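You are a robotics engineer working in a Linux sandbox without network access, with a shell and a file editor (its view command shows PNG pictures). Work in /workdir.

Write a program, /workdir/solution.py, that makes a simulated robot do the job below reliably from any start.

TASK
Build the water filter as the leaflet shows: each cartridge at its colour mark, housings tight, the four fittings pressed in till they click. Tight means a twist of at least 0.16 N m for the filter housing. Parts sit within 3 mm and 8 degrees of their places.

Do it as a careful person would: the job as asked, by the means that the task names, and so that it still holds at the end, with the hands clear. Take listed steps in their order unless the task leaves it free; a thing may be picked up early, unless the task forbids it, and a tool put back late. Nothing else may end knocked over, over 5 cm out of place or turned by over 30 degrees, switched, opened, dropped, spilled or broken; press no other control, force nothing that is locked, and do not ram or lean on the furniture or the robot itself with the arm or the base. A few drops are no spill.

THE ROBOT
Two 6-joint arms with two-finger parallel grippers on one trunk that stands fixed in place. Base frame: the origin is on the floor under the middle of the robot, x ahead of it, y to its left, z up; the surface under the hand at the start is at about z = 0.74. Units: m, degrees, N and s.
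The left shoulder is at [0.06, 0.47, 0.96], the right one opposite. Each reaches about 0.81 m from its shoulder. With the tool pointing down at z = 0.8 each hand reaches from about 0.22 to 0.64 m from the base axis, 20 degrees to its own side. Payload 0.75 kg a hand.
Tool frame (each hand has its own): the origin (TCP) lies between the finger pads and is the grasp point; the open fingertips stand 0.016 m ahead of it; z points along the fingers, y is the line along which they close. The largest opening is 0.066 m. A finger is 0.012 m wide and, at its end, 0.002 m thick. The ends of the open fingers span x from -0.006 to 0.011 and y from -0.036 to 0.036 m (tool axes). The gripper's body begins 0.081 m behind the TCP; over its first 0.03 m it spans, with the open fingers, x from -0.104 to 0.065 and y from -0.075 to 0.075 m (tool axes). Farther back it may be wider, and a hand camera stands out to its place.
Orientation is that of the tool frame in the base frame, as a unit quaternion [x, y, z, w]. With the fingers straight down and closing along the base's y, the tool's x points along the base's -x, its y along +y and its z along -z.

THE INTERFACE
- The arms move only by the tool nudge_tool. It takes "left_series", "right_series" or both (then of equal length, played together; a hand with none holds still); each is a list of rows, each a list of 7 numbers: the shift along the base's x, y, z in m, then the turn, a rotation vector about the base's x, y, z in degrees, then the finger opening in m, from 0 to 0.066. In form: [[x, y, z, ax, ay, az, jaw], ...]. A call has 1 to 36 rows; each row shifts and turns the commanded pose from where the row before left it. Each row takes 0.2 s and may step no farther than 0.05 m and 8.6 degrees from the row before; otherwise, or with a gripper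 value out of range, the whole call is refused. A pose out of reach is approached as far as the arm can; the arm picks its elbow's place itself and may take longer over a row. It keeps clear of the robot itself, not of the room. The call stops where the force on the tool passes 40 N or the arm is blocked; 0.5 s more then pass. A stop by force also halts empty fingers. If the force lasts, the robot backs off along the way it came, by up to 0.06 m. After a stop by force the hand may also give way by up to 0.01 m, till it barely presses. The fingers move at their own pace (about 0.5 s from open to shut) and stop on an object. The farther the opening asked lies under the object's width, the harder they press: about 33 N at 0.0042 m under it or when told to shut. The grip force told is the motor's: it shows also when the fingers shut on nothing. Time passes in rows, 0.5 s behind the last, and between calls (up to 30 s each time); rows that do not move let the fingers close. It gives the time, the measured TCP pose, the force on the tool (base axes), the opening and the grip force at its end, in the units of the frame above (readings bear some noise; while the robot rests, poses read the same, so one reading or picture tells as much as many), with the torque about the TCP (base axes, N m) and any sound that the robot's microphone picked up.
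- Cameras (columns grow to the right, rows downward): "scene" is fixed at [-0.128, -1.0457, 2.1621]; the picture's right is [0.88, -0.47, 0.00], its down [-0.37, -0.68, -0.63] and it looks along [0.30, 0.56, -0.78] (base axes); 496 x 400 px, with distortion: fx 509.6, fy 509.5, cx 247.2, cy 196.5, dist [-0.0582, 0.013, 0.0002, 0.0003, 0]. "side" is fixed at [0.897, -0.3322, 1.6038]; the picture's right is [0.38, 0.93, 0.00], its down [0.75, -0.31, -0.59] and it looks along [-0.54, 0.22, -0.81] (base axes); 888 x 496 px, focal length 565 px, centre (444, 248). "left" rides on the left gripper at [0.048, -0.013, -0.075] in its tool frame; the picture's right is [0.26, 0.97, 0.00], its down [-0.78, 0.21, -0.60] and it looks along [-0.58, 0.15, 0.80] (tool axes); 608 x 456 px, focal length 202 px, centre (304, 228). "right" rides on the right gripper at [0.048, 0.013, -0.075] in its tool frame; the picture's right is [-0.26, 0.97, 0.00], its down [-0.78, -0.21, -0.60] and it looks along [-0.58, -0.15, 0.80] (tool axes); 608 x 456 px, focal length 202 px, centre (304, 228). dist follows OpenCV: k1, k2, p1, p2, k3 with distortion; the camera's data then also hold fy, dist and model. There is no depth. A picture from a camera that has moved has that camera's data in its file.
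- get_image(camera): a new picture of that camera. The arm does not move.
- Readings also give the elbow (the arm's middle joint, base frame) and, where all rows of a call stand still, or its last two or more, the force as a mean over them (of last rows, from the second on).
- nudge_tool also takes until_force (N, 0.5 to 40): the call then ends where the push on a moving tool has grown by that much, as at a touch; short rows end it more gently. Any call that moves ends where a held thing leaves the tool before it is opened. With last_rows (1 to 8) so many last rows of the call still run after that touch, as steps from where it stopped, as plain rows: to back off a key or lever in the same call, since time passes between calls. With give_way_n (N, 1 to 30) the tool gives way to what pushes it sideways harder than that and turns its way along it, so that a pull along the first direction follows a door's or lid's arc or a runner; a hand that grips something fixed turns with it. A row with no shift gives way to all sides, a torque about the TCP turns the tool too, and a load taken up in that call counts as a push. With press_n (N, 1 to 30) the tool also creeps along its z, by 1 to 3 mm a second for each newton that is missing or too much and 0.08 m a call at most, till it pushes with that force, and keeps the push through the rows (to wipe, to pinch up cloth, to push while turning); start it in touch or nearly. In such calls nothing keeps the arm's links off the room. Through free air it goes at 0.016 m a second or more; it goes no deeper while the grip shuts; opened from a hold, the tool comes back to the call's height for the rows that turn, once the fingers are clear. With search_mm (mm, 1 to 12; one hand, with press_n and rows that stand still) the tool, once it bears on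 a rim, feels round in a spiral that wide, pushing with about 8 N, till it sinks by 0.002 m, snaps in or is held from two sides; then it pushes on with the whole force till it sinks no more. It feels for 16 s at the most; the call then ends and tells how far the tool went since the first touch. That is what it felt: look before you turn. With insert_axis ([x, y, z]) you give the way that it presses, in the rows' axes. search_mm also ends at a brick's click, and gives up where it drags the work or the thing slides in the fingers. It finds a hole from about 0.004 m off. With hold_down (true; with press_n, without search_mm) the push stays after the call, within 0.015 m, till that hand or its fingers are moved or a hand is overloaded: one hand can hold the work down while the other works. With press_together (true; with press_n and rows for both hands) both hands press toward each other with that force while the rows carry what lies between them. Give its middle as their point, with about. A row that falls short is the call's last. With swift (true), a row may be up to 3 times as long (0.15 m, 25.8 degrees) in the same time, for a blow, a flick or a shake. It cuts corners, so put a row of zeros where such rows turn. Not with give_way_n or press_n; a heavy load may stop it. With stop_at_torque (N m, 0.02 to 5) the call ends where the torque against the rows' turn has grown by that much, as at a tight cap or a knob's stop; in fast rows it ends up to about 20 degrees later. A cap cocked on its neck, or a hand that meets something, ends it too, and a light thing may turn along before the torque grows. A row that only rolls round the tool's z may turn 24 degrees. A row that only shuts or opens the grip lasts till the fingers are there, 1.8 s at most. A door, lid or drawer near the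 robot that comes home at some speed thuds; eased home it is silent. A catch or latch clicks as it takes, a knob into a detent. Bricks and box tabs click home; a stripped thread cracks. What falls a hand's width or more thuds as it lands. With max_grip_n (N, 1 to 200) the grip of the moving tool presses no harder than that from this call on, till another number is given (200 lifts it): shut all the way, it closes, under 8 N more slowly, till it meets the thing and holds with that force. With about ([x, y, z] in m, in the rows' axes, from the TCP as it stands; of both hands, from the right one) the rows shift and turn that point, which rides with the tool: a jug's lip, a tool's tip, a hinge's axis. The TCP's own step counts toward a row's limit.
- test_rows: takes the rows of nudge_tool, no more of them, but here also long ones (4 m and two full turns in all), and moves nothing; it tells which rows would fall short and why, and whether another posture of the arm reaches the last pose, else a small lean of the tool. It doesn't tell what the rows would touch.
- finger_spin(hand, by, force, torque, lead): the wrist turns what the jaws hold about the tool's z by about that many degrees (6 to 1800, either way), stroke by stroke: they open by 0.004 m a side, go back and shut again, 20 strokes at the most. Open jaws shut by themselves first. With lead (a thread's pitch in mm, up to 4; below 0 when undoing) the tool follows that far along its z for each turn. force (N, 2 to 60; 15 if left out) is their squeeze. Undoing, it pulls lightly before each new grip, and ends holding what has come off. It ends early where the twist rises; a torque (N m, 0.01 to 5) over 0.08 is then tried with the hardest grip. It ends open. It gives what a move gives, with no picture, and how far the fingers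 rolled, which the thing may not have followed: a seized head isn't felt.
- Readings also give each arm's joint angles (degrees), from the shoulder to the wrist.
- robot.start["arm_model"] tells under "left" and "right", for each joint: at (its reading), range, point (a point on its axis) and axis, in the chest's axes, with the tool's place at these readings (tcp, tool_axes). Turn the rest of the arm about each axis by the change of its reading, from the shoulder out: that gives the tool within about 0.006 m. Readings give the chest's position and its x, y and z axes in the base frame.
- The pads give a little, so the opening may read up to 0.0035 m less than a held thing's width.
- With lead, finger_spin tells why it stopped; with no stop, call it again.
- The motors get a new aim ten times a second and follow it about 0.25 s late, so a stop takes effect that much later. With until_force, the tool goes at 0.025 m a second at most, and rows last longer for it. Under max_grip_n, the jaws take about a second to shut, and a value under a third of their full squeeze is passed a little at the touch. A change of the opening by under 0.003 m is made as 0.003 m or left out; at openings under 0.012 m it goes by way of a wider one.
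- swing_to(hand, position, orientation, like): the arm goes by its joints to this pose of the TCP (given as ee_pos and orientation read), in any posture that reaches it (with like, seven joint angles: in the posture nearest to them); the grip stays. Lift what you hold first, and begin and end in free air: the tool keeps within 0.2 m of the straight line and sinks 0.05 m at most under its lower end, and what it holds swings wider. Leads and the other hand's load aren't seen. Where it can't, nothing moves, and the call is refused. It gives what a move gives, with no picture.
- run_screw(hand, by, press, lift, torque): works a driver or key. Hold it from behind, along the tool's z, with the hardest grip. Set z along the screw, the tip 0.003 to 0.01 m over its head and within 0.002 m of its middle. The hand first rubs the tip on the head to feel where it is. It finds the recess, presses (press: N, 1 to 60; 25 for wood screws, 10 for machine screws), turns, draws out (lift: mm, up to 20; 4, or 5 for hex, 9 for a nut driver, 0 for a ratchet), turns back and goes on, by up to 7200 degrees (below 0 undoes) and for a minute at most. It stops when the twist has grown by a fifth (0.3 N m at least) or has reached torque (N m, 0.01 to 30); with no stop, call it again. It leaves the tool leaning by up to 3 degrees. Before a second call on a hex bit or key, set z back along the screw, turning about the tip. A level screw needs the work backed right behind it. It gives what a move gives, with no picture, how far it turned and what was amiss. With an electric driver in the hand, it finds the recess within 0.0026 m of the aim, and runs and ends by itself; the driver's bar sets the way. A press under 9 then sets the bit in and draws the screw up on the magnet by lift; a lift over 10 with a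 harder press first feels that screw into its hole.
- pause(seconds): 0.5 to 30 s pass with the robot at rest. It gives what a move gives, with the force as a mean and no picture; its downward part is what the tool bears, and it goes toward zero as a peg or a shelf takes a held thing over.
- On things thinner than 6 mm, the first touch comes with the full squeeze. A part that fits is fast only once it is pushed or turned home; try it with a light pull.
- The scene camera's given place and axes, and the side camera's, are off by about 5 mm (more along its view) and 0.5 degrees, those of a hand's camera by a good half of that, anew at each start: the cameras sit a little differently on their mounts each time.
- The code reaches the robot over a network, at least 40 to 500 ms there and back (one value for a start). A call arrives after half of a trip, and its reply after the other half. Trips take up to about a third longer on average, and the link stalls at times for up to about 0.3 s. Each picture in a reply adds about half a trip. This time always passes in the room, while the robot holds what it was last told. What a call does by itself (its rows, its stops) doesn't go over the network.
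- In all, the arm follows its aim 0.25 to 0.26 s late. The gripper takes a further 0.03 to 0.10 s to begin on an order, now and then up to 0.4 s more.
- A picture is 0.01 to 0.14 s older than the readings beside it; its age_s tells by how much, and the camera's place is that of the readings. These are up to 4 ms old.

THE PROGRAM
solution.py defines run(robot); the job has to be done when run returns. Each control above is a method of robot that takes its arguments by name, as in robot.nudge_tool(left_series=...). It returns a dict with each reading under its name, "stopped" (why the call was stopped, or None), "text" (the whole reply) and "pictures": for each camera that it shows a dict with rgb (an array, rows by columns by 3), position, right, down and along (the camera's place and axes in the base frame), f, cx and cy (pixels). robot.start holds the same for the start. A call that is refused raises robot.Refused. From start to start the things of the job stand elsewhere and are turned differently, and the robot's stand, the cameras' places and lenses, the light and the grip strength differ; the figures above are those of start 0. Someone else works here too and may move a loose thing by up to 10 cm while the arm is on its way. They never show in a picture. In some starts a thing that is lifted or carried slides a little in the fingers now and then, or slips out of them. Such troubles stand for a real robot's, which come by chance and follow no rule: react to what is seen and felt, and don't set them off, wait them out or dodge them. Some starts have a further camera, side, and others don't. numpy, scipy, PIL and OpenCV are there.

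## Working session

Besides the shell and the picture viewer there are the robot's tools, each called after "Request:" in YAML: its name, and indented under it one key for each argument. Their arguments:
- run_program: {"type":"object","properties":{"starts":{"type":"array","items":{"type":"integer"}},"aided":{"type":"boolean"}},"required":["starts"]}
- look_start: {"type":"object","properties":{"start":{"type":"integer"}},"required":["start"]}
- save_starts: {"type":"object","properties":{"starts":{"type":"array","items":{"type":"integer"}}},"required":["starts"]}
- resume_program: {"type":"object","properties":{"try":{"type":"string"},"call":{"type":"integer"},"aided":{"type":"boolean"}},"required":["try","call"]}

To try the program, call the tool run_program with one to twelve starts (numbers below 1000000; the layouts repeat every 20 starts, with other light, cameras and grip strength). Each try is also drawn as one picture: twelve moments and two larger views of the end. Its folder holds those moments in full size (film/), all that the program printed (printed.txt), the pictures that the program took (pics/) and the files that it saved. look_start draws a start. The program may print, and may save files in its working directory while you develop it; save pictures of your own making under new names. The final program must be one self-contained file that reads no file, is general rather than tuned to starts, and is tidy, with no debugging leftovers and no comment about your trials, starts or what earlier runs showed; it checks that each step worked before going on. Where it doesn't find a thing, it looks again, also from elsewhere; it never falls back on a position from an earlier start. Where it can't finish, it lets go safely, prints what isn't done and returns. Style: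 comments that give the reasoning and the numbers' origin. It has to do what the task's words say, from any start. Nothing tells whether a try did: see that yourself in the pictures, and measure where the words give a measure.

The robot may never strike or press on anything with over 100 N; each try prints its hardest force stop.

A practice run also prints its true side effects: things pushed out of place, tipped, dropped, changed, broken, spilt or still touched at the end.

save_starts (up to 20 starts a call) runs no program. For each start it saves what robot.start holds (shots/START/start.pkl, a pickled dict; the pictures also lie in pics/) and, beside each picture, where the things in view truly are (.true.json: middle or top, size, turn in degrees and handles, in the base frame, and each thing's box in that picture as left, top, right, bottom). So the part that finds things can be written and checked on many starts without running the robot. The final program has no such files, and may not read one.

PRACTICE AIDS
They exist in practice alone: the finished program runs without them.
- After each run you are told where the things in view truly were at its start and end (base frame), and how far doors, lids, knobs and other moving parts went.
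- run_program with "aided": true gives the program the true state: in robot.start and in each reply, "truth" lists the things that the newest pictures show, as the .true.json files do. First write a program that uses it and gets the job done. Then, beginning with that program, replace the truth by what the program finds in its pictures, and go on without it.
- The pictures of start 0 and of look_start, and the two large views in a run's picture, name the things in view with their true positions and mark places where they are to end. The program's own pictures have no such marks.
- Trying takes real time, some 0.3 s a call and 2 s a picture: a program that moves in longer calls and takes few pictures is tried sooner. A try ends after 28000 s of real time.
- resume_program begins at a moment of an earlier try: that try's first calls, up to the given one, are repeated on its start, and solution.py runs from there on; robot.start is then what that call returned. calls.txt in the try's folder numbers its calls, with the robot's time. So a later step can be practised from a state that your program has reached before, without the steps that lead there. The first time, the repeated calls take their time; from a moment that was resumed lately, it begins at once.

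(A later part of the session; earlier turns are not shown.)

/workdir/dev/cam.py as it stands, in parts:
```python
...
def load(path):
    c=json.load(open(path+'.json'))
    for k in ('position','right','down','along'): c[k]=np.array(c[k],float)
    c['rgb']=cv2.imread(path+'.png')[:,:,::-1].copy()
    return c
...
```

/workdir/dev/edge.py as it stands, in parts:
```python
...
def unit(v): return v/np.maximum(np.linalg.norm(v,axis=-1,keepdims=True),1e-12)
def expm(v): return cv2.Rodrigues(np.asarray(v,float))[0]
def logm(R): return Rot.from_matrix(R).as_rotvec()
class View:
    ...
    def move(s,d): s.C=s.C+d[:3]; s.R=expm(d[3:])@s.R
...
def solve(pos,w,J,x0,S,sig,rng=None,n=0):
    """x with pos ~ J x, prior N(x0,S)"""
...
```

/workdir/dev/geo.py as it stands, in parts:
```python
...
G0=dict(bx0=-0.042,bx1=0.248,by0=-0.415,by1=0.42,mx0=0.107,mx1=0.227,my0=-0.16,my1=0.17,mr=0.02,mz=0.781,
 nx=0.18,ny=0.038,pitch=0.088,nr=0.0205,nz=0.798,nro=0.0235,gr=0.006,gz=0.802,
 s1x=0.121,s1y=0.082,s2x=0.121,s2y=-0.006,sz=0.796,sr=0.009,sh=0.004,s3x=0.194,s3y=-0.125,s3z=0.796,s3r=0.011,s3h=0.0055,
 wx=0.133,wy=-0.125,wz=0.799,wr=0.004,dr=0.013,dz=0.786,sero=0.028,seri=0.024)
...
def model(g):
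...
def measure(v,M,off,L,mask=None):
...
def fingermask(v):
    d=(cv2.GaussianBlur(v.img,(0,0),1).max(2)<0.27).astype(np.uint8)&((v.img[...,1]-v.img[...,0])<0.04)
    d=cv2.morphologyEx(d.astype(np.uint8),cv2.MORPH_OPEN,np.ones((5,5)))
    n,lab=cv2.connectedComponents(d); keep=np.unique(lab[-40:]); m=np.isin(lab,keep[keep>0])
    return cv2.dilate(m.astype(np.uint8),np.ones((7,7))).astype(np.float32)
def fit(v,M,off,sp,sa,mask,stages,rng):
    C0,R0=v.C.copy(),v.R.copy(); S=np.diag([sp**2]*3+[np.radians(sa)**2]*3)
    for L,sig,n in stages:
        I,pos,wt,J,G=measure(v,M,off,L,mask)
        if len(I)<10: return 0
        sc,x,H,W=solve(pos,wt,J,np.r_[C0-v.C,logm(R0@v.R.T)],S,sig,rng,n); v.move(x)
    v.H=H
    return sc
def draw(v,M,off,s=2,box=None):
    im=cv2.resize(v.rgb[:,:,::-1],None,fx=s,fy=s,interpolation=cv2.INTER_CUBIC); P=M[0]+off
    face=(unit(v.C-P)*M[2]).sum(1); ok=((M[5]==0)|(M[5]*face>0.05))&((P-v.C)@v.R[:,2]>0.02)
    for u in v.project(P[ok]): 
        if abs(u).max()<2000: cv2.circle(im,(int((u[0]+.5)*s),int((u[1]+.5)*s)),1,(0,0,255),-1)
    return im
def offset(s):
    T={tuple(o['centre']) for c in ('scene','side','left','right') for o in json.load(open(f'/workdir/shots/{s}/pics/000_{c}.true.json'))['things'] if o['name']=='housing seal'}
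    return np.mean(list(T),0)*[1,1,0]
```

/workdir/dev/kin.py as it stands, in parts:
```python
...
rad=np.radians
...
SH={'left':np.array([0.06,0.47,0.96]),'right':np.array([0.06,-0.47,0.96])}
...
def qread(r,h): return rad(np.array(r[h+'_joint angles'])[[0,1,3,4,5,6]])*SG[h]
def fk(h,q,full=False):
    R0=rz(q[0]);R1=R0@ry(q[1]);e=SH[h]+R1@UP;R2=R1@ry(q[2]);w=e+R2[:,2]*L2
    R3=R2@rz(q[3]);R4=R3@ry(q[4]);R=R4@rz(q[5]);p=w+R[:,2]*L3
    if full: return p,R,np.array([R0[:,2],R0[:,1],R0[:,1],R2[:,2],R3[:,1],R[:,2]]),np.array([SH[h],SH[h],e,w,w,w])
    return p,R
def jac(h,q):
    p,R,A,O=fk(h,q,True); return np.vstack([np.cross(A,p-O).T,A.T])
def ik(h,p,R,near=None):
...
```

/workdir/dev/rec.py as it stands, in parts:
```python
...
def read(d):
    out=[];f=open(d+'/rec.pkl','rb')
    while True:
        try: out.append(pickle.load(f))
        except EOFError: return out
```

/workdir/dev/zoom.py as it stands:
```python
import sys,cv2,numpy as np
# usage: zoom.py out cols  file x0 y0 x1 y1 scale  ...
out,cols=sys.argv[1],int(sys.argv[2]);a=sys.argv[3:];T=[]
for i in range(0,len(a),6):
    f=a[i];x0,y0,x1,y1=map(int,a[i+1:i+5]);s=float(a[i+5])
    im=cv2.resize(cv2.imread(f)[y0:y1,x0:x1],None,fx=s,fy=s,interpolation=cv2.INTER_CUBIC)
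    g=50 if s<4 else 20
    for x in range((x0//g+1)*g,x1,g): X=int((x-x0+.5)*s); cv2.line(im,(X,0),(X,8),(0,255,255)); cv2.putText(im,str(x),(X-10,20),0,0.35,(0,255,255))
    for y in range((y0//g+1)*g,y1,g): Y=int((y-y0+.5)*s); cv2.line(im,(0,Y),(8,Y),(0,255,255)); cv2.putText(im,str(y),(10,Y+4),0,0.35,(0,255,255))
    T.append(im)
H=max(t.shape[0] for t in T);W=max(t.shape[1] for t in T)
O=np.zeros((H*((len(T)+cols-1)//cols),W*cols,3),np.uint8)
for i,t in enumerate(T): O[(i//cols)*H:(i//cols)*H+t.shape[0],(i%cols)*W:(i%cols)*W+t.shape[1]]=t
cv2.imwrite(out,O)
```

View /workdir/pics/a.png

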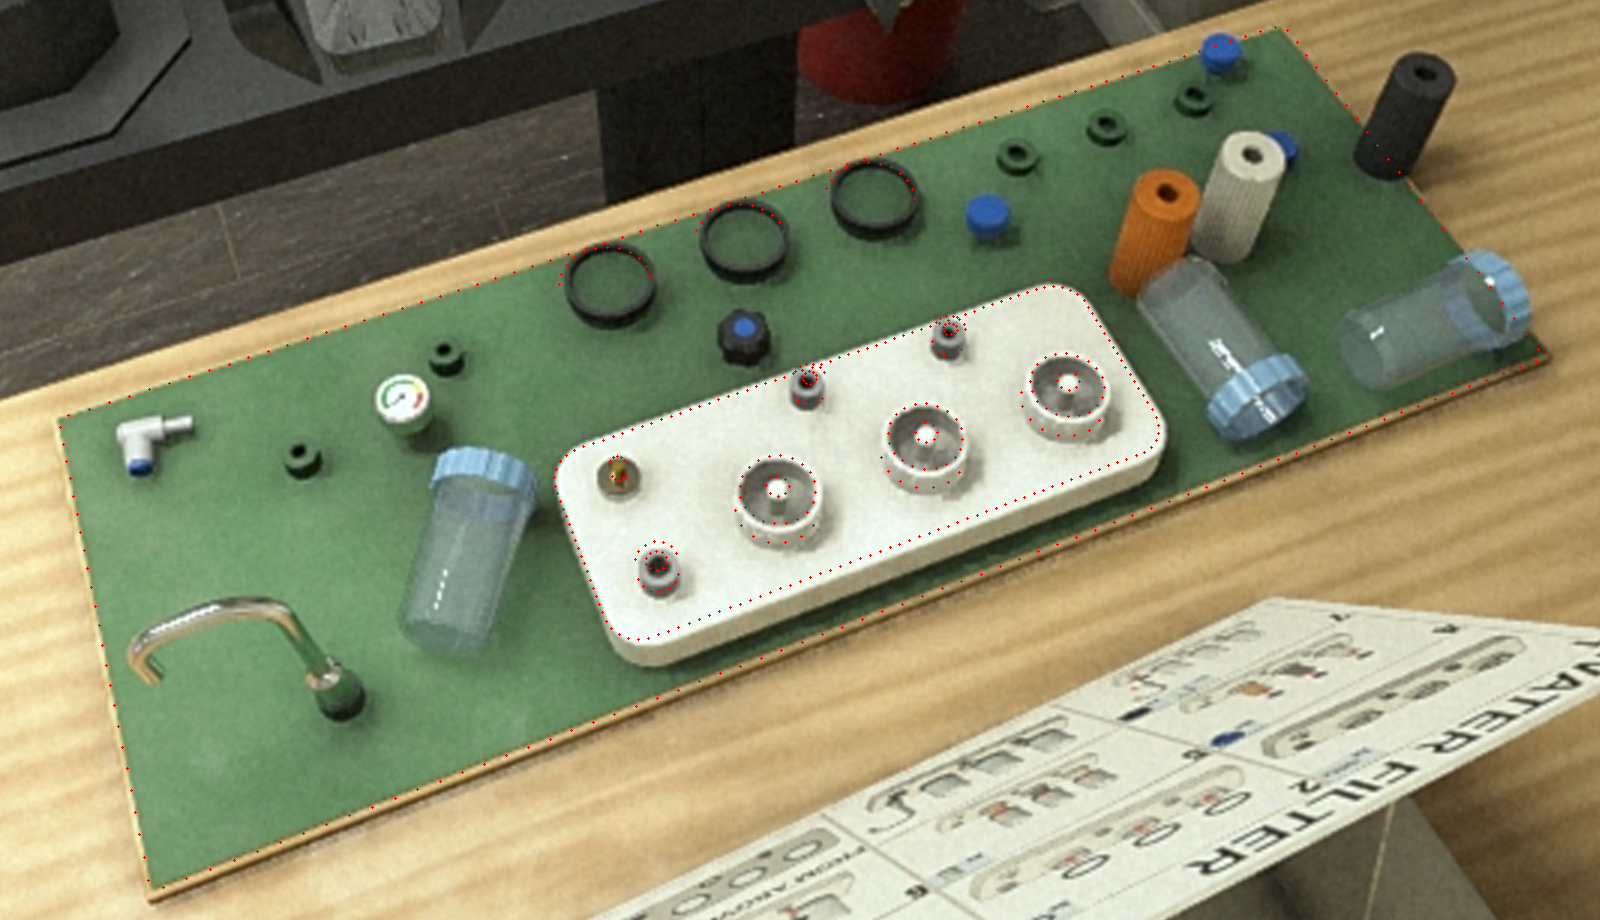

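```bash
cd /workdir; cat > dev/ba.py <<'E'
import sys;sys.path.insert(0,'/workdir/dev')
from geo import *
import glob,rec,pickle,kin
rng=np.random.default_rng(0);g=dict(G0);keys=[k for k in g if k not in('seri','dr')]
V=[]
for s in list(range(20))+list(range(1020,1040)):
    for c in ('scene','side'):
        v=View(cam.load(f'shots/{s}/pics/000_{c}'));v.off=offset(s);v.mask=None;v.pr=(0.005,0.5);v.C0,v.R0=v.C.copy(),v.R.copy();V.append(v)
def ba(V,L,sig):
    M=model(g);dP=[]
    for k in keys:
        h=dict(g);h[k]+=1e-5;dP.append((model(h)[0]-M[0])/1e-5)
    dP=np.stack(dP,-1);A=np.eye(len(keys))/0.01**2;b=np.zeros(len(keys));keep=[];res={}
    for v in V:
        I,pos,wt,J,G=measure(v,M,v.off,L,v.mask)
        Jg=np.einsum('ni,nik->nk',G,dP[I]);p=wt*np.exp(-0.5*(pos/sig)**2);W=p/(p.sum(1,keepdims=True)+0.15);a=W.sum(1)/0.5**2;y=(W*pos).sum(1)/0.5**2
        Si=np.diag([v.pr[0]**-2]*3+[np.radians(v.pr[1])**-2]*3);x0=np.r_[v.C0-v.C,logm(v.R0@v.R.T)]
        Hc=(J*a[:,None]).T@J+Si;Hg=(J*a[:,None]).T@Jg;bc=J.T@y+Si@x0;Hi=np.linalg.inv(Hc)
        A+=(Jg*a[:,None]).T@Jg-Hg.T@Hi@Hg;b+=Jg.T@y-Hg.T@Hi@bc;keep.append((Hi,Hg,bc));v.sc=W.sum();v.n=len(I);v.H=Hc
        for nm in set(M[6][I]): m=M[6][I]==nm;res.setdefault(nm,[]).append((m.sum(),W[m].sum(),(W[m]*pos[m]).sum(),(W[m]*pos[m]**2).sum()))
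    d=np.linalg.solve(A,b)
    for v,(Hi,Hg,bc) in zip(V,keep): v.move(Hi@(bc-Hg@d))
    for k,x in zip(keys,d): g[k]+=x
    return {str(k):(round(s[1]/s[0],2),round(s[2]/s[1],2),round((s[3]/s[1])**.5,2)) for k,x in res.items() for s in [np.sum(x,0).tolist()]}
M=model(g)
for v in V: fit(v,M,v.off,*v.pr,None,[(8,(3,2,1),500)],rng)
for sig in (2,1.5,1.5,1,1,1,0.8,0.8): r=ba(V,4,sig)
print(r);print({k:round(float(x)*1000,1) for k,x in g.items()})
M=model(g);Hs=[]
for s in (0,3,7,1031):
    d=f'runs/005_start{s}';L=rec.read(d);files=sorted(f for f in glob.glob(d+'/pics/*.png') if '/000_' not in f);i=0
    for j,(n,kw,r,dt) in enumerate(L):
        if n=='get_image':
            v=View(cam.load(files[i][:-4]));v.file=files[i];i+=1;v.off=offset(s);v.mask=fingermask(v);v.pr=(0.012,3);v.C0,v.R0=v.C.copy(),v.R.copy();v.read=L[j-1][2];v.hand=kw['camera'];v.start=s
            v.s0=fit(v,M,v.off,*v.pr,v.mask,[(40,(5,3,2),6000),(12,(3,2,1.5),500),(5,(1.5,1),0)],rng);Hs.append(v)
for sig in (2,2,1.5,1.5,1,1,1,0.8,0.8): 
    r=ba(Hs,5,sig)
print(r);print({k:round(float(x)*1000,1) for k,x in g.items()})
print(np.array([round(v.sc/v.n,2) for v in Hs]))
M=model(g)
O=[draw(v,M,v.off,1) for v in Hs[30:42]]
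cv2.imwrite('pics/a.png',np.vstack([np.hstack(O[i:i+3]) for i in (0,3,6,9)]))
pickle.dump((g,[{k:x for k,x in v.__dict__.items() if k not in('rgb','img','mask')} for v in Hs]),open('dev/ba.pkl','wb'))
E
time python3 dev/ba.py
```

```text
{'neckb': (0.7, -0.01, 0.37), 'spig': (0.78, 0.01, 0.27), 'sockb': (0.77, 0.3, 0.43), 'hole': (0.76, 0.0, 0.49), 'board': (0.73, -0.0, 0.27), 'neck': (0.77, -0.03, 0.29), 'spin': (0.69, 0.0, 0.57), 'sock': (0.73, -0.34, 0.85), 'seal': (0.81, -0.01, 0.32), 'top': (0.77, 0.01, 0.29)}
{'bx0': -38.6, 'bx1': 248.8, 'by0': -416.0, 'by1': 415.4, 'mx0': 109.1, 'mx1': 236.8, 'my0': -165.6, 'my1': 164.2, 'mr': 24.8, 'mz': 782.0, 'nx': 189.0, 'ny': 27.4, 'pitch': 87.0, 'nr': 19.3, 'nz': 805.1, 'nro': 22.5, 'gr': 5.4, 'gz': 807.7, 's1x': 129.2, 's1y': 71.9, 's2x': 129.4, 's2y': -16.3, 'sz': 798.8, 'sr': 6.9, 'sh': 4.2, 's3x': 203.2, 's3y': -132.4, 's3z': 798.1, 's3r': 8.4, 's3h': 5.4, 'wx': 141.2, 'wy': -131.5, 'wz': 790.6, 'wr': 11.6, 'dr': 13.0, 'dz': 789.4, 'sero': 27.0, 'seri': 24.0}
{'neckb': (0.62, -0.04, 0.36), 'spig': (0.68, 0.03, 0.3), 'sockb': (0.68, -0.4, 0.52), 'hole': (0.68, -0.06, 0.49), 'board': (0.4, -0.01, 0.33), 'neck': (0.68, -0.08, 0.35), 'spin': (0.6, -0.03, 0.37), 'sock': (0.58, 0.26, 0.64), 'seal': (0.63, -0.03, 0.67), 'top': (0.66, 0.01, 0.33)}
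{'bx0': -39.0, 'bx1': 247.9, 'by0': -416.2, 'by1': 414.0, 'mx0': 108.6, 'mx1': 235.3, 'my0': -165.2, 'my1': 163.1, 'mr': 24.4, 'mz': 782.9, 'nx': 188.4, 'ny': 26.9, 'pitch': 86.8, 'nr': 19.7, 'nz': 804.7, 'nro': 22.8, 'gr': 5.8, 'gz': 807.6, 's1x': 128.7, 's1y': 70.9, 's2x': 128.7, 's2y': -16.9, 'sz': 799.0, 'sr': 9.1, 'sh': 4.1, 's3x': 202.6, 's3y': -132.6, 's3z': 798.5, 's3r': 10.4, 's3h': 5.5, 'wx': 140.6, 'wy': -132.5, 'wz': 791.5, 'wr': 11.9, 'dr': 13.0, 'dz': 792.1, 'sero': 27.8, 'seri': 24.0}
[0.46 0.44 0.48 0.54 0.71 0.73 0.75 0.73 0.71 0.76 0.65 0.73 0.72 0.7
 0.57 0.71 0.62 0.52 0.56 0.75 0.47 0.71 0.68 0.76 0.77 0.62 0.47 0.48
 0.51 0.55 0.77 0.42 0.65 0.6  0.6  0.5  0.76 0.65 0.55 0.71 0.72 0.73
 0.54 0.65 0.72 0.7  0.7  0.81 0.71 0.47 0.74 0.55 0.56 0.44 0.36 0.21
 0.66 0.62 0.66 0.6  0.73 0.73 0.57 0.72 0.73 0.68 0.78 0.78 0.66 0.58
 0.7  0.69 0.75 0.69 0.67 0.69 0.71 0.71 0.52 0.43 0.39 0.24 0.61 0.65
 0.72 0.59 0.66 0.65 0.51 0.74 0.39 0.63 0.68 0.72 0.66 0.61 0.75 0.73
 0.57 0.7  0.29 0.61 0.71 0.67 0.49 0.41 0.32 0.38 0.75 0.77 0.57 0.62
 0.85 0.59 0.66 0.68 0.6  0.6  0.69 0.48 0.62 0.7  0.6  0.73 0.76 0.41
 0.43 0.61 0.57 0.47 0.53 0.42 0.36 0.39 0.59 0.69 0.74 0.66 0.76 0.69
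 0.37 0.69 0.47 0.63 0.55 0.64 0.7  0.71 0.67 0.66 0.67 0.71 0.75 0.72
 0.76 0.57 0.55 0.42 0.37 0.2  0.72 0.63 0.52 0.48 0.65 0.63 0.35 0.62
 0.61 0.46 0.59 0.58 0.7  0.62 0.72 0.35 0.64 0.58 0.53 0.75 0.65 0.42
 0.52 0.45 0.38 0.23 0.69 0.68 0.52 0.68 0.62 0.7  0.5  0.47 0.5  0.72
 0.69 0.75 0.65 0.52 0.74 0.55 0.65 0.69 0.7  0.6  0.66 0.73]
real	0m47.095s
user	1m8.108s
sys	0m3.261s
```

View /workdir/pics/a.png

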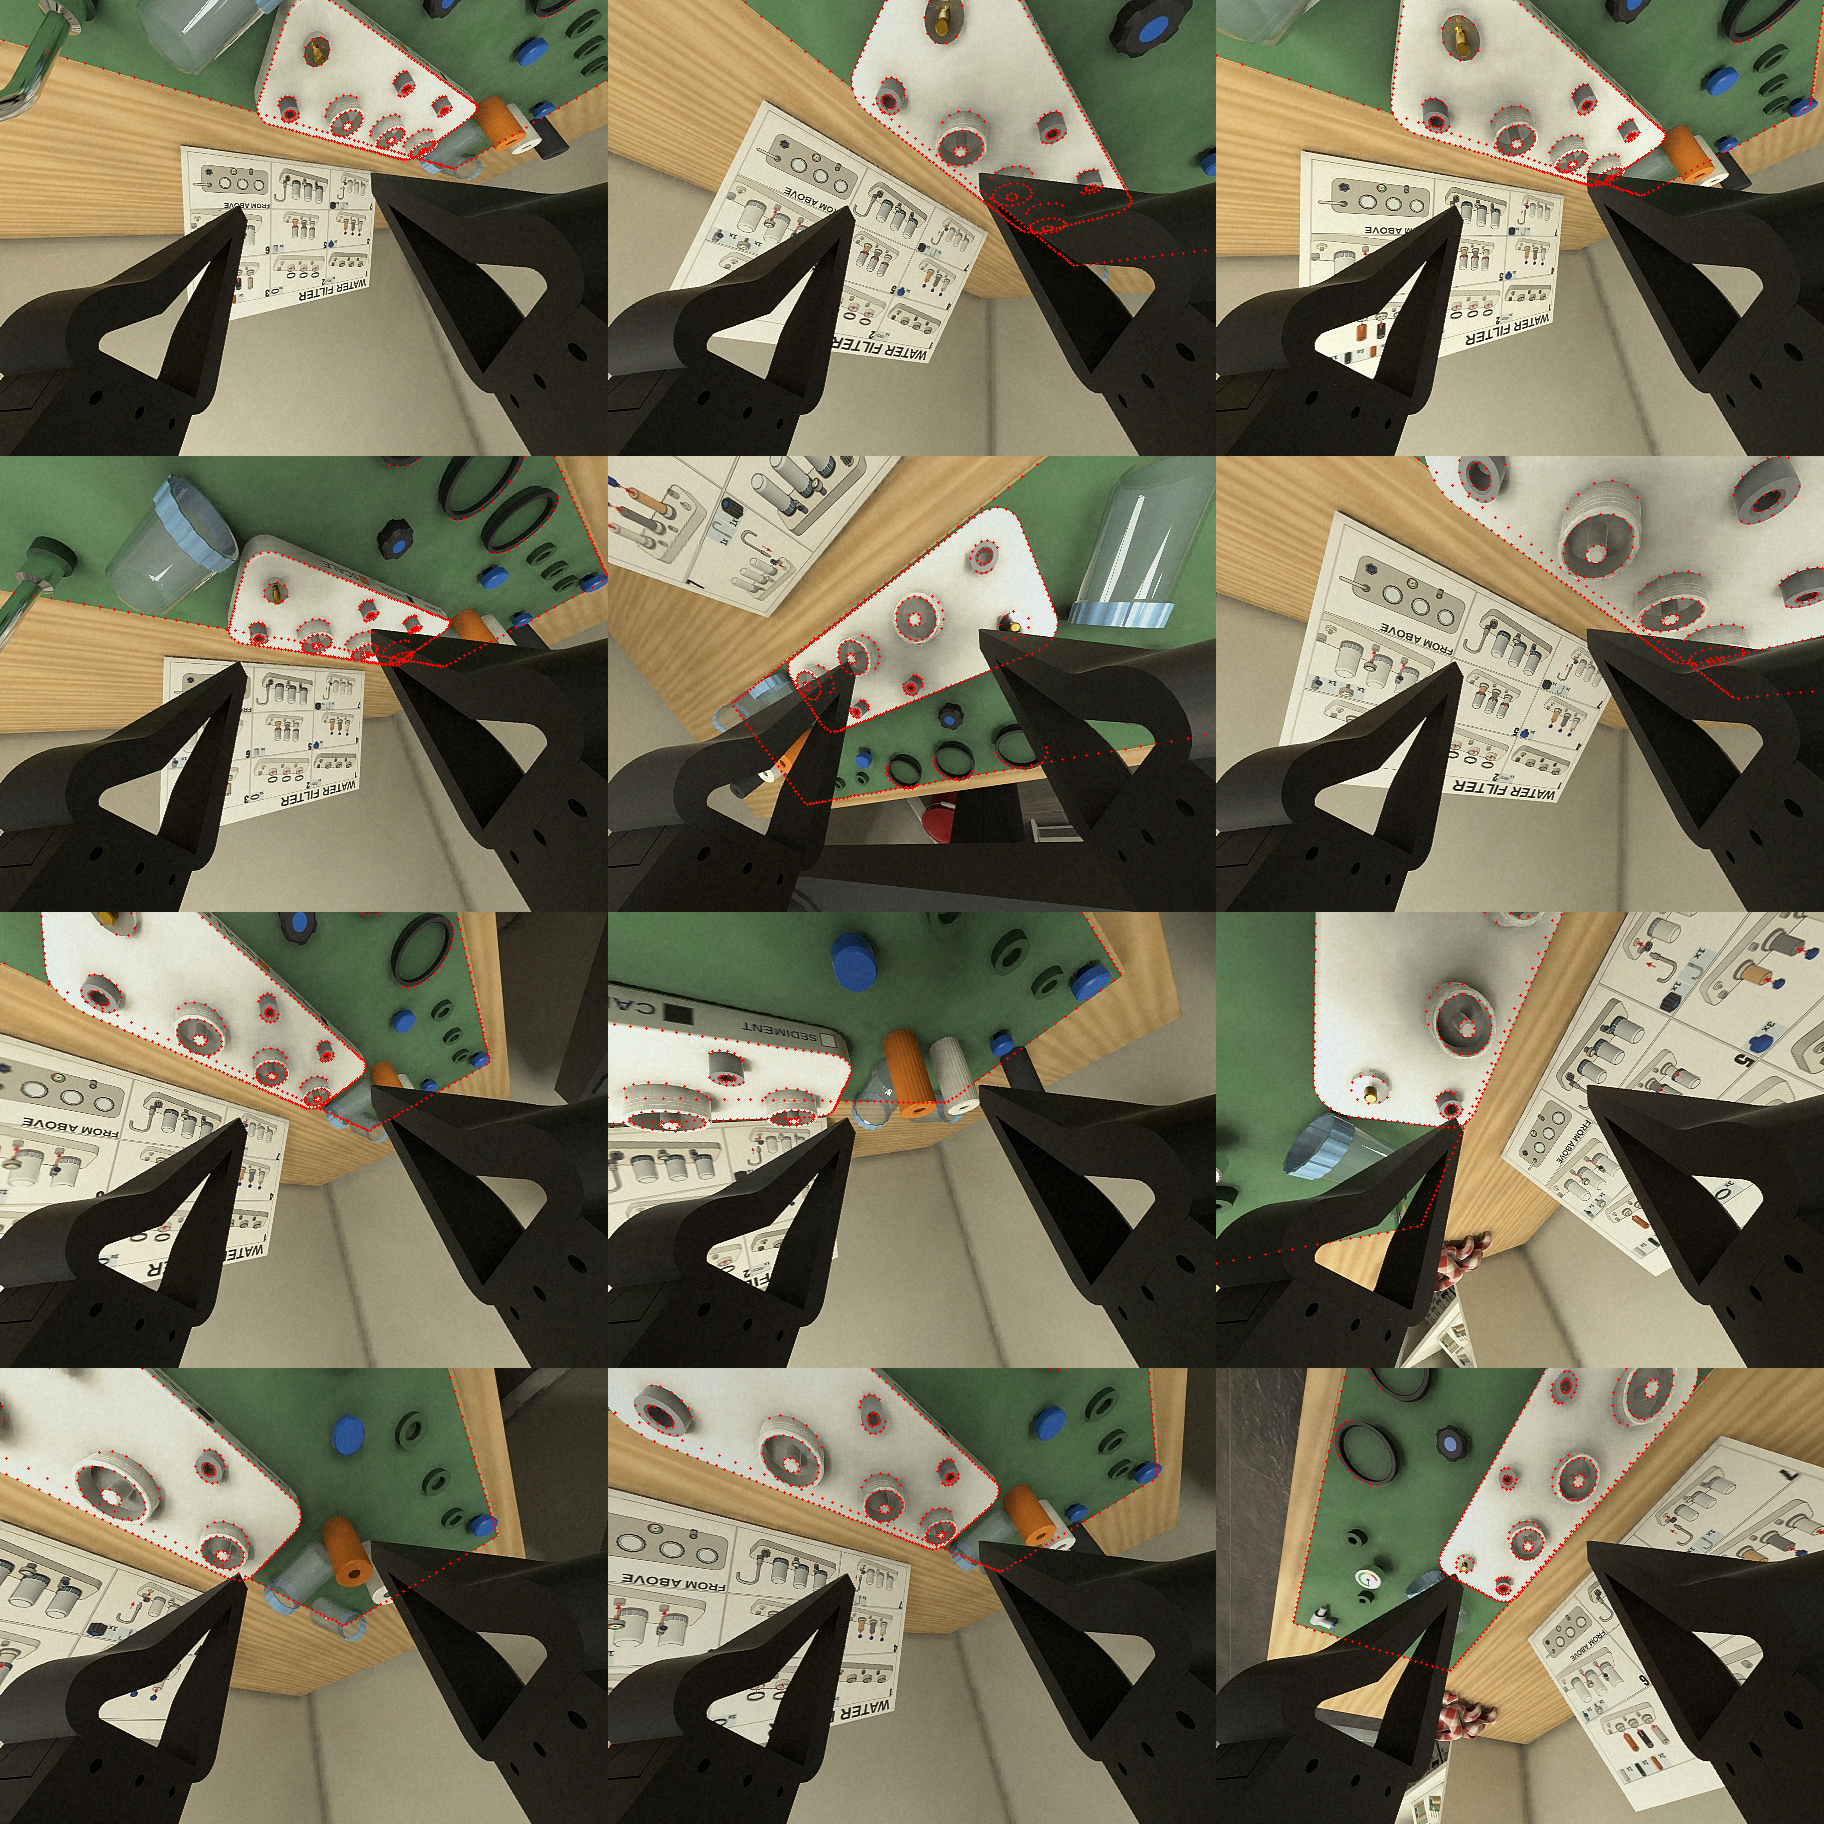

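```bash
cd /workdir; cat > dev/armfit.py <<'E'
import sys;sys.path.insert(0,'/workdir/dev')
from edge import *
from kin import *
import pickle
np.set_printoptions(precision=2,suppress=True,linewidth=200)
g,Hs=pickle.load(open('dev/ba.pkl','rb'))
for s in (0,3,7,1031):
  for h in SH:
    V=[v for v in Hs if v['start']==s and v['hand']==h]
    E=np.array([np.r_[(v['C']-v['C0'])*1000,np.degrees(logm(v['R']@v['R0'].T))] for v in V])
    print(s,h,'mean',E.mean(0),'sd',E.std(0))
    if s==0 and h=='right':
        for v,e in zip(V,E): print(e,np.degrees(qread(v['read'],h)),np.sqrt(np.diag(np.linalg.inv(v['H'])))*([1000]*3+[57]*3))
E
python3 dev/armfit.py
```

```text
0 left mean [-0.63  0.85  1.01 -0.34  1.17  1.2 ] sd [1.7  1.64 1.6  0.16 0.22 0.12]
0 right mean [-4.06  1.72  1.06  3.05  0.54 -5.16] sd [1.79 2.27 1.4  0.91 0.93 0.52]
[-3.99  3.23  0.56  2.   -0.3  -5.43] [37.   4.1 96.8  0.5 79.3 16.7] [0.45 0.29 0.18 0.04 0.08 0.02]
[-3.87  3.35  0.6   1.99 -0.29 -5.43] [37.   4.3 96.6  0.5 79.4 16.8] [0.45 0.29 0.18 0.04 0.08 0.02]
[-4.24  3.63  0.4   2.02 -0.34 -5.41] [37.1  4.3 96.5  0.3 79.2 16.9] [0.41 0.22 0.17 0.03 0.07 0.02]
[-4.25  3.5   0.4   2.03 -0.32 -5.42] [37.1  4.3 96.4  0.2 79.3 17. ] [0.36 0.24 0.17 0.03 0.06 0.02]
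[-4.44  0.67  0.17  3.11  1.02 -5.51] [ 18.6   0.9 115.2  27.5  36.5 -46.1] [0.3  0.16 0.37 0.04 0.07 0.03]
[-6.71  0.81 -1.47  4.11  0.07 -4.81] [ 35.6  18.4  97.3 -13.8  41.1 -16.2] [0.34 0.35 0.31 0.1  0.11 0.04]
[-5.04  0.33  0.5   2.93  1.22 -5.62] [ 27.5  12.4 107.8  26.   33.8 -43.7] [0.17 0.13 0.24 0.04 0.06 0.02]
[-4.13  1.35  0.36  3.12  0.91 -5.6 ] [ 28.7   2.3 120.9  16.8  31.5 -29.7] [0.19 0.15 0.24 0.04 0.05 0.02]
[-2.6  -5.67  0.63  3.9   0.42 -4.88] [  38.7   21.5   92.6  -12.6   44.9 -121.5] [0.2  0.18 0.14 0.04 0.05 0.02]
[-5.91  0.89 -1.73  4.88  0.53 -4.15] [ 36.8  25.   94.8 -26.2  30.2   0.9] [0.22 0.14 0.16 0.05 0.07 0.04]
[-5.55  0.71  1.01  2.81  1.56 -5.51] [ 39.   14.6  94.6  14.6  49.  -30.2] [0.22 0.19 0.17 0.04 0.05 0.02]
[-6.35  1.82  3.44  4.32  3.42 -3.77] [ 64.1  33.5  86.4 -30.   22.8  40.7] [0.18 0.26 0.27 0.05 0.06 0.05]
[ 0.19  2.7   5.    4.39  0.61 -4.63] [ 39.1  26.2  87.8 -21.4  43.   92. ] [0.44 0.25 0.21 0.07 0.13 0.06]
[-6.71  0.42  1.41  2.58  1.19 -5.14] [ 53.2  53.9  32.6   3.   81.7 -10. ] [0.22 0.24 0.2  0.05 0.06 0.04]
[-5.81  0.4   0.91  3.27  1.33 -5.3 ] [ 40.2  21.7  86.6  10.6  46.9 -21.1] [0.22 0.18 0.2  0.04 0.06 0.02]
[-1.35  3.34  2.46  2.28 -0.23 -5.28] [40.3 33.6 58.7 -0.8 83.8 73. ] [0.28 0.22 0.11 0.04 0.06 0.02]
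[-2.4   4.06  2.58  2.52  0.38 -5.72] [41.6 25.4 91.1  1.2 54.6 42.8] [0.18 0.16 0.18 0.03 0.06 0.03]
[-4.19  2.55  1.56  2.29  0.16 -5.22] [42.9 38.6 51.3 -0.5 87.5 18.9] [0.47 0.22 0.23 0.04 0.11 0.03]
[-4.64  2.45  2.68  4.63  2.18 -4.23] [ 45.1  10.8 113.  -19.2  17.6  25. ] [0.16 0.2  0.2  0.03 0.06 0.04]
[-1.38  4.46  1.94  2.43 -0.33 -5.53] [ 39.5   7.7 102.8  -3.5  65.   66.8] [0.29 0.22 0.18 0.04 0.06 0.02]
[-5.02  2.53 -0.34  2.43 -0.56 -5.6 ] [22.4 19.5 91.9  1.7 58.7 -3.7] [0.3  0.13 0.15 0.02 0.08 0.02]
[-2.73  2.62  0.88  2.75 -0.24 -5.06] [31.7 37.2 54.7 -3.9 79.8 25.7] [0.37 0.2  0.14 0.04 0.09 0.02]
[-4.35  2.91  0.85  2.96 -0.11 -5.34] [33.7 30.6 76.7 -3.4 60.3 14.9] [0.25 0.16 0.13 0.04 0.07 0.03]
[-5.26  2.12 -0.29  2.4  -0.39 -5.74] [ 22.8  18.7  94.5   4.2  56.9 -15.1] [0.45 0.15 0.24 0.03 0.12 0.03]
[-4.24  3.52  1.88  4.68  1.46 -4.38] [ 41.4  -2.7 125.  -21.4  24.4  31.8] [0.23 0.24 0.32 0.03 0.07 0.04]
[-0.61 -4.12  1.09  2.47  0.73 -5.39] [  56.7   43.6   59.    -1.6   73.9 -131. ] [0.34 0.17 0.2  0.04 0.11 0.04]
3 left mean [ 1.28 -4.88 -0.97 -2.26  0.52  2.29] sd [1.94 1.77 1.77 0.41 0.39 0.39]
3 right mean [-2.05  3.38 -5.34 -3.36 -2.37  2.5 ] sd [1.65 2.8  2.15 0.26 0.46 0.46]
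7 left mean [ 4.81 -2.12 -0.38  1.45 -0.29 -3.52] sd [2.56 1.98 1.08 0.46 0.71 0.23]
7 right mean [ 2.64 -6.12  6.08  4.68  3.81 -3.25] sd [1.2  4.09 2.85 0.37 0.55 0.9 ]
1031 left mean [ 4.57 -2.57 -2.97 -0.68  1.32  2.08] sd [4.23 2.22 2.26 0.48 0.47 0.13]
1031 right mean [-2.61  4.13  0.06  1.55 -1.45 -2.08] sd [2.24 1.72 1.85 0.58 0.49 0.54]
```

```bash
cd /workdir; cat > dev/armfit.py <<'E'
import sys;sys.path.insert(0,'/workdir/dev')
from edge import *
from kin import *
import pickle,rec
np.set_printoptions(precision=2,suppress=True,linewidth=200)
g,Hs=pickle.load(open('dev/ba.pkl','rb'))
def design(h,q,C,R,sg,rd):
    p,Rt,A,O=fk(h,q,True); J=np.vstack([np.cross(A,C-O).T,A.T])
    e=O[2];w=O[3]
    ms=[((O[1]+e)/2,0.8,2),((e+w)/2,0.8,4),(w+Rt[:,2]*0.09,0.9,6)]
    tau=np.array([sum(A[j]@np.cross(c-O[j],[0,0,-9.8*m]) for c,m,k in ms if j<k) for j in range(6)])
    F=np.array(rd[h+'_contact_force']);T=np.array(rd[h+'_wrist_torque']); tf=jac(h,q).T@np.r_[F,T]
    Z=np.zeros((3,3));I=np.eye(3)
    X={'off':(J,np.full(6,rad(3))),'mount':(np.block([[Rt,Z],[Z,Rt]]),np.r_[[0.004]*3,[rad(.4)]*3]),
       'base':(np.vstack([I,Z]),np.full(3,0.005)),
       'brot':(np.vstack([np.cross(I,C-SH[h]).T,I])[:,:2],np.full(2,rad(0.5))),
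       'sag':((J*tau)[:,1:5],np.array([0.003,0.005,0.03,0.03])),
       'gain':(J*(q-rad([0,25,80,0,50,0])),np.full(6,0.02)),
       'len':(np.vstack([np.c_[unit(e-O[1]),unit(w-e)],np.zeros((3,2))]),np.full(2,0.003)),
       'lash':(J*sg,np.full(6,rad(0.5))),
       'gsign':((J*np.tanh(tau/0.05))[:,3:5],np.full(2,rad(1))),
       'fric':(J*tf,np.array([0.003,0.003,0.005,0.03,0.03,0.03])),
       'sin':(np.c_[J*np.sin(q),J*np.cos(q)],np.full(12,rad(.5)))}
    return X
D={}
for s in (0,3,7,1031):
  L=rec.read(f'runs/005_start{s}')
  for h in SH:
    V=[v for v in Hs if v['start']==s and v['hand']==h and v['sc']/v['n']>0.3]
    sgs={};r=L[0][2]; p=np.array(r[h+'_ee_pos']);R=Rot.from_quat(r[h+'_orientation']).as_matrix();qc=qread(r,h);sg=np.zeros(6)
    for n,kw,r,dt in L[1:]:
        if n=='nudge_tool' and h+'_series' in kw:
            for row in kw[h+'_series']:
                p=p+row[:3];R=Rot.from_rotvec(row[3:6],degrees=True).as_matrix()@R
                q=ik(h,p,R,qc);sg=np.clip(sg+(q-qc)/rad(.5),-1,1);qc=q
            sgs[r['time']]=sg
    D[s,h]=[(design(h,qread(v['read'],h),v['C'],v['R'],sgs[v['read']['time']],v['read']),np.r_[v['C']-v['C0'],logm(v['R']@v['R0'].T)],np.linalg.inv(v['H'])) for v in V]
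def run(keys,show=False):
    RR=[]
    for k,d in D.items():
        sd=np.concatenate([d[0][0][x][1] for x in keys]);Js=[np.hstack([X[x][0] for x in keys]) for X,_,_ in d]
        Ws=[np.linalg.inv(2*C+np.diag([0.0003**2]*3+[rad(.05)**2]*3)) for _,_,C in d]
        A=np.diag(sd**-2.)+sum(J.T@W@J for J,W in zip(Js,Ws));b=sum(J.T@W@y for J,W,(_,y,_) in zip(Js,Ws,d))
        RR+=[y-J@np.linalg.solve(A-J.T@W@J,b-J.T@W@y) for J,W,(_,y,_) in zip(Js,Ws,d)]
        x=np.linalg.solve(A,b)
        if show:
            i=0;o=[]
            for n in keys: m=len(d[0][0][n][1]);o.append(n+str(x[i:i+m]*(1000 if n in('base','len') else [1000]*3+[57.3]*3 if n=='mount' else 57.3)));i+=m
            print(k,*o)
    RR=np.array(RR)*([1000]*3+[57.3]*3);print(keys,'LOO rms',RR.std(0),'med',np.median(abs(RR),0)*1.48)
B=['off','mount','base']
run(B)
for x in ('brot','sag','gain','len','lash','gsign','fric','sin'): run(B+[x])
for x in ('brot','gain','len','lash','gsign','fric','sin'): run(B+['sag',x])
run(B+['sag','lash','gsign'],True)
run(B+['sag','lash','gsign','fric','len','brot','gain'])
E
python3 dev/armfit.py
```

```text
['off', 'mount', 'base'] LOO rms [0.89 0.54 0.79 0.1  0.19 0.09] med [0.69 0.48 0.69 0.09 0.16 0.08]
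['off', 'mount', 'base', 'brot'] LOO rms [0.76 0.48 0.59 0.07 0.17 0.07] med [0.69 0.45 0.47 0.07 0.17 0.06]
['off', 'mount', 'base', 'sag'] LOO rms [0.88 0.54 0.79 0.1  0.19 0.09] med [0.71 0.43 0.66 0.09 0.15 0.08]
['off', 'mount', 'base', 'gain'] LOO rms [0.8  0.52 0.78 0.1  0.19 0.09] med [0.61 0.45 0.68 0.09 0.16 0.09]
['off', 'mount', 'base', 'len'] LOO rms [0.81 0.51 0.81 0.1  0.19 0.09] med [0.63 0.44 0.66 0.09 0.16 0.07]
['off', 'mount', 'base', 'lash'] LOO rms [0.88 0.55 0.78 0.1  0.19 0.09] med [0.7  0.47 0.66 0.09 0.16 0.07]
['off', 'mount', 'base', 'gsign'] LOO rms [0.9  0.54 0.8  0.09 0.2  0.09] med [0.7  0.5  0.7  0.08 0.16 0.08]
['off', 'mount', 'base', 'fric'] LOO rms [0.89 0.55 0.79 0.1  0.19 0.09] med [0.69 0.5  0.75 0.09 0.16 0.08]
['off', 'mount', 'base', 'sin'] LOO rms [0.8  0.51 0.78 0.1  0.19 0.09] med [0.59 0.44 0.7  0.09 0.16 0.09]
['off', 'mount', 'base', 'sag', 'brot'] LOO rms [0.75 0.5  0.59 0.07 0.17 0.07] med [0.68 0.47 0.5  0.06 0.16 0.06]
['off', 'mount', 'base', 'sag', 'gain'] LOO rms [0.8  0.52 0.79 0.1  0.19 0.09] med [0.59 0.42 0.69 0.09 0.16 0.08]
['off', 'mount', 'base', 'sag', 'len'] LOO rms [0.8  0.53 0.83 0.1  0.19 0.09] med [0.64 0.41 0.76 0.09 0.14 0.08]
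['off', 'mount', 'base', 'sag', 'lash'] LOO rms [0.86 0.55 0.79 0.1  0.19 0.09] med [0.69 0.45 0.68 0.1  0.16 0.07]
['off', 'mount', 'base', 'sag', 'gsign'] LOO rms [0.86 0.55 0.8  0.09 0.19 0.09] med [0.69 0.46 0.69 0.08 0.16 0.08]
['off', 'mount', 'base', 'sag', 'fric'] LOO rms [0.87 0.55 0.8  0.1  0.19 0.09] med [0.66 0.44 0.75 0.09 0.16 0.08]
['off', 'mount', 'base', 'sag', 'sin'] LOO rms [0.79 0.52 0.79 0.1  0.19 0.1 ] med [0.59 0.45 0.68 0.09 0.16 0.09]
(0, 'left') off[ 0.04  0.4  -0.4  -0.71  0.07 -1.13] mount[ 3.6  -1.58 -0.14 -0.1   0.17  0.02] base[3.01 1.8  3.85] sag[-0.01  0.09  0.47 -0.16] lash[-0.01 -0.04 -0.01 -0.02  0.01  0.01] gsign[-0.04  0.08]
(0, 'right') off[-0.22  0.37 -0.45  1.37 -1.76  4.87] mount[ 2.6  -0.44  1.33 -0.05 -0.05  0.06] base[-4.29 -3.53  3.27] sag[-0.05  0.16  0.1  -0.37] lash[-0.    0.   -0.   -0.01 -0.01 -0.  ] gsign[0.   0.18]
(3, 'left') off[ 0.36  0.81 -0.71 -1.21 -1.52 -1.86] mount[-2.26  2.56  5.36  0.03  0.32 -0.09] base[-6.79  0.55  3.49] sag[-0.03  0.01  0.45  0.04] lash[-0.01  0.01  0.01  0.01  0.02 -0.02] gsign[-0.03  0.02]
(3, 'right') off[ 1.02  0.43 -1.27 -3.92 -0.63 -0.82] mount[ 2.82 -0.76  2.95  0.13  0.12  0.14] base[-1.72  4.18  2.07] sag[-0.02  0.37  0.06 -0.24] lash[-0.01  0.   -0.01 -0.01  0.02  0.01] gsign[-0.04  0.01]
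(7, 'left') off[-0.28  0.93 -0.68  0.76  0.66  3.17] mount[-3.57  0.16  0.77  0.05  0.17 -0.02] base[ 0.78 -1.    2.37] sag[-0.02 -0.01 -1.04 -0.22] lash[-0.   -0.01 -0.01 -0.02 -0.01 -0.  ] gsign[0.02 0.01]
(7, 'right') off[-1.66  0.74 -1.22  5.69 -0.85  1.05] mount[-1.87 -0.59 -0.22  0.02  0.03 -0.13] base[-3.83 -6.17  3.02] sag[-0.08  0.18  0.02 -0.35] lash[-0.02  0.   -0.   -0.    0.01 -0.03] gsign[-0.03  0.07]
(1031, 'left') off[-0.12  0.78 -0.93 -0.76  0.36 -1.93] mount[-4.02  2.56  7.61 -0.05  0.34 -0.3 ] base[1.66 2.64 5.5 ] sag[-0.02  0.07 -0.68 -0.05] lash[-0.02 -0.03  0.   -0.03  0.   -0.04] gsign[0.09 0.12]
(1031, 'right') off[ 0.05  0.54 -0.5  -0.39 -2.72  2.19] mount[-2.15 -0.44  0.06 -0.01  0.15  0.21] base[-7.85 -0.43  2.92] sag[-0.03  0.18 -0.4  -0.23] lash[-0.01  0.02  0.01 -0.    0.01  0.02] gsign[0.06 0.01]
['off', 'mount', 'base', 'sag', 'lash', 'gsign'] LOO rms [0.85 0.55 0.8  0.1  0.19 0.09] med [0.68 0.44 0.71 0.09 0.16 0.07]
['off', 'mount', 'base', 'sag', 'lash', 'gsign', 'fric', 'len', 'brot', 'gain'] LOO rms [0.67 0.46 0.58 0.08 0.17 0.08] med [0.56 0.41 0.52 0.07 0.14 0.06]
```

```bash
cd /workdir; cat > dev/ba2.py <<'E'
import sys;sys.path.insert(0,'/workdir/dev')
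from geo import *
from kin import *
import pickle
np.set_printoptions(precision=2,suppress=True,linewidth=200)
g,Hs=pickle.load(open('dev/ba.pkl','rb'))
V=[]
for d in Hs:
    if d['sc']/d['n']<0.3: continue
    v=View(cam.load(d['file'][:-4])); v.__dict__.update(d); v.mask=fingermask(v); V.append(v)
g['wr']=0.012;g['wz']=g['dz']=0.7905
keys=[k for k in g if k not in('seri','dr')]
def design(h,q,C):
    p,Rt,A,O=fk(h,q,True); J=np.vstack([np.cross(A,C-O).T,A.T]);Z=np.zeros((3,3));I=np.eye(3)
    e=O[2];w=O[3];ms=[((O[1]+e)/2,0.8,2),((e+w)/2,0.8,4),(w+Rt[:,2]*0.09,0.9,6)]
    tau=np.array([sum(A[j]@np.cross(c-O[j],[0,0,-9.8*m]) for c,m,k in ms if j<k) for j in range(6)])
    return J,np.c_[J,np.block([[Rt,Z],[Z,Rt]]),np.vstack([I,Z]),np.vstack([np.cross(I,C-SH[h]).T,I])[:,:2],(J*tau)[:,1:5]]
sd=np.r_[rad([1,1,1,3,3,3]),[.004]*3,[rad(.3)]*3,[.004]*3,[rad(.5)]*2,.003,.005,.02,.02]
def true(v,x):
    q=qread(v.read,v.hand);p,R=fk(v.hand,q);J,D=design(v.hand,q,v.C0)
    p0,Rt,A,O=fk(v.hand,q,True);e=O[2];w=O[3];ms=[((O[1]+e)/2,0.8,2),((e+w)/2,0.8,4),(w+Rt[:,2]*0.09,0.9,6)]
    tau=np.array([sum(A[j]@np.cross(c-O[j],[0,0,-9.8*m]) for c,m,k in ms if j<k) for j in range(6)])
    q2=q+x[:6];q2[1:5]+=x[17:21]*tau[1:5]
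    p2,R2=fk(v.hand,q2);B=expm([x[15],x[16],0])
    C=p2+R2@(R.T@(v.C0-p)+x[6:9]);Rc=R2@expm(x[9:12])@R.T@v.R0
    return SH[v.hand]+x[12:15]+B@(C-SH[v.hand]),B@Rc
arms=sorted({(v.start,v.hand) for v in V});X={a:np.zeros(21) for a in arms};ng=len(keys)
for it in range(10):
    M=model(g);dP=[]
    for k in keys: h=dict(g);h[k]+=1e-5;dP.append((model(h)[0]-M[0])/1e-5)
    dP=np.stack(dP,-1);N=ng+21*len(arms);A=np.zeros((N,N));b=np.zeros(N);A[:ng,:ng]=np.eye(ng)/0.01**2;keep=[];dev=[]
    for i,a in enumerate(arms): s=slice(ng+21*i,ng+21*i+21);A[s,s]=np.diag(sd**-2.);b[s]=-X[a]/sd**2
    for v in V:
        a=(v.start,v.hand);i=arms.index(a);C,R=true(v,X[a]);x0=np.r_[C-v.C,logm(R@v.R.T)];dev.append(x0)
        D=np.array([np.r_[c-C,logm(r@R.T)]/1e-5 for e in np.eye(21) for c,r in [true(v,X[a]+1e-5*e)]]).T
        I,pos,wt,J,G=measure(v,M,v.off,4,v.mask);Jg=np.einsum('ni,nik->nk',G,dP[I]);p=wt*np.exp(-0.5*(pos/1)**2);W=p/(p.sum(1,keepdims=True)+0.15);w=W.sum(1)/0.6**2;y=(W*pos).sum(1)/0.6**2
        Si=np.diag(([0.003**-2]*3+[rad(1)**-2]*3) if it<2 else [0.0003**-2]*3+[rad(.06)**-2]*3)
        F=np.zeros((len(I),N));F[:,:ng]=Jg;E=np.zeros((6,N));E[:,ng+21*i:ng+21*i+21]=D
        Hc=(J*w[:,None]).T@J+Si;Hg=(J*w[:,None]).T@F-Si@E;bc=J.T@y+Si@x0;Hi=np.linalg.inv(Hc)
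        A+=(F*w[:,None]).T@F+E.T@Si@E-Hg.T@Hi@Hg;b+=F.T@y-E.T@Si@x0-Hg.T@Hi@bc;keep.append((Hi,Hg,bc))
    d=np.linalg.solve(A,b)
    for v,(Hi,Hg,bc) in zip(V,keep): v.move(Hi@(bc-Hg@d))
    for k,x in zip(keys,d): g[k]+=x
    for i,a in enumerate(arms): X[a]=X[a]+d[ng+21*i:ng+21*i+21]
print(np.std(dev,0)*([1000]*3+[57.3]*3));print({k:round(float(x)*1000,1) for k,x in g.items()})
for a in arms: print(a,X[a]*([57.3]*6+[1000]*3+[57.3]*3+[1000]*3+[57.3]*6))
pickle.dump((g,X),open('dev/ba2.pkl','wb'))
E
python3 dev/ba2.py; d=runs/005_start0/pics; f=($(ls $d/*left.png)); python3 dev/zoom.py pics/a.png 2 $d/122_right.png 200 140 440 280 4 $d/127_right.png 200 140 440 280 4 ${f[1]} 170 140 410 280 4 ${f[3]} 170 140 410 280 4
```

```text
[0.17 0.17 0.19 0.03 0.04 0.03]
{'bx0': -38.9, 'bx1': 248.5, 'by0': -416.1, 'by1': 415.2, 'mx0': 109.0, 'mx1': 236.2, 'my0': -165.2, 'my1': 164.3, 'mr': 24.5, 'mz': 782.4, 'nx': 189.1, 'ny': 27.6, 'pitch': 87.1, 'nr': 19.8, 'nz': 804.3, 'nro': 23.0, 'gr': 5.8, 'gz': 807.3, 's1x': 129.2, 's1y': 71.8, 's2x': 129.2, 's2y': -16.3, 'sz': 798.6, 'sr': 9.1, 'sh': 4.1, 's3x': 203.4, 's3y': -132.5, 's3z': 798.0, 's3r': 10.5, 's3h': 5.6, 'wx': 141.1, 'wy': -132.4, 'wz': 791.1, 'wr': 11.9, 'dr': 13.0, 'dz': 791.7, 'sero': 27.9, 'seri': 24.0}
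(0, 'left') [ 0.12  0.2  -0.04 -0.49  0.11 -0.99  3.99 -1.74  0.56 -0.17  0.12 -0.02  2.89  1.82  3.4  -0.26  0.21 -0.01  0.05  0.23  0.07]
(0, 'right') [-0.3  -0.31  0.05  1.13 -1.67  4.82  2.56 -0.35  1.21  0.02 -0.07  0.06 -4.53 -2.31  2.78  0.02  0.47 -0.01  0.02  0.04  0.2 ]
(3, 'left') [ 0.36  0.66 -0.45 -1.08 -1.57 -1.87 -2.02  2.46  5.    0.01  0.31 -0.03 -6.55  1.45  3.47 -0.09  0.08 -0.01 -0.04 -0.01 -0.07]
(3, 'right') [ 1.07  0.57  0.12 -3.63 -0.63 -0.66  3.   -0.89  3.31  0.07  0.09  0.   -1.48  3.14  1.92 -0.19 -0.41 -0.01 -0.    0.07 -0.03]
(7, 'left') [-0.3   0.68 -0.31  0.88  0.69  3.09 -3.29  0.22  0.89  0.03  0.11  0.02  1.28 -0.61  2.08 -0.08  0.08 -0.   -0.09 -0.16 -0.19]
(7, 'right') [-1.82  0.05 -0.91  5.34 -0.83  0.73 -1.77 -0.42 -0.55  0.09  0.01 -0.01 -5.21 -4.73  1.8   0.22  0.5  -0.03  0.13 -0.23 -0.13]
(1031, 'left') [ 0.01  0.13 -0.66 -0.29  0.59 -2.09 -3.7   2.77  6.45 -0.09  0.29 -0.04  1.09  1.67  3.38 -0.07  0.76 -0.02 -0.01 -0.15  0.03]
(1031, 'right') [ 0.11  0.75 -0.06 -0.29 -2.82  2.45 -2.02 -0.62  0.83 -0.03  0.16  0.03 -7.34 -0.91  3.57 -0.01 -0.39 -0.02  0.09  0.13 -0.11]
```

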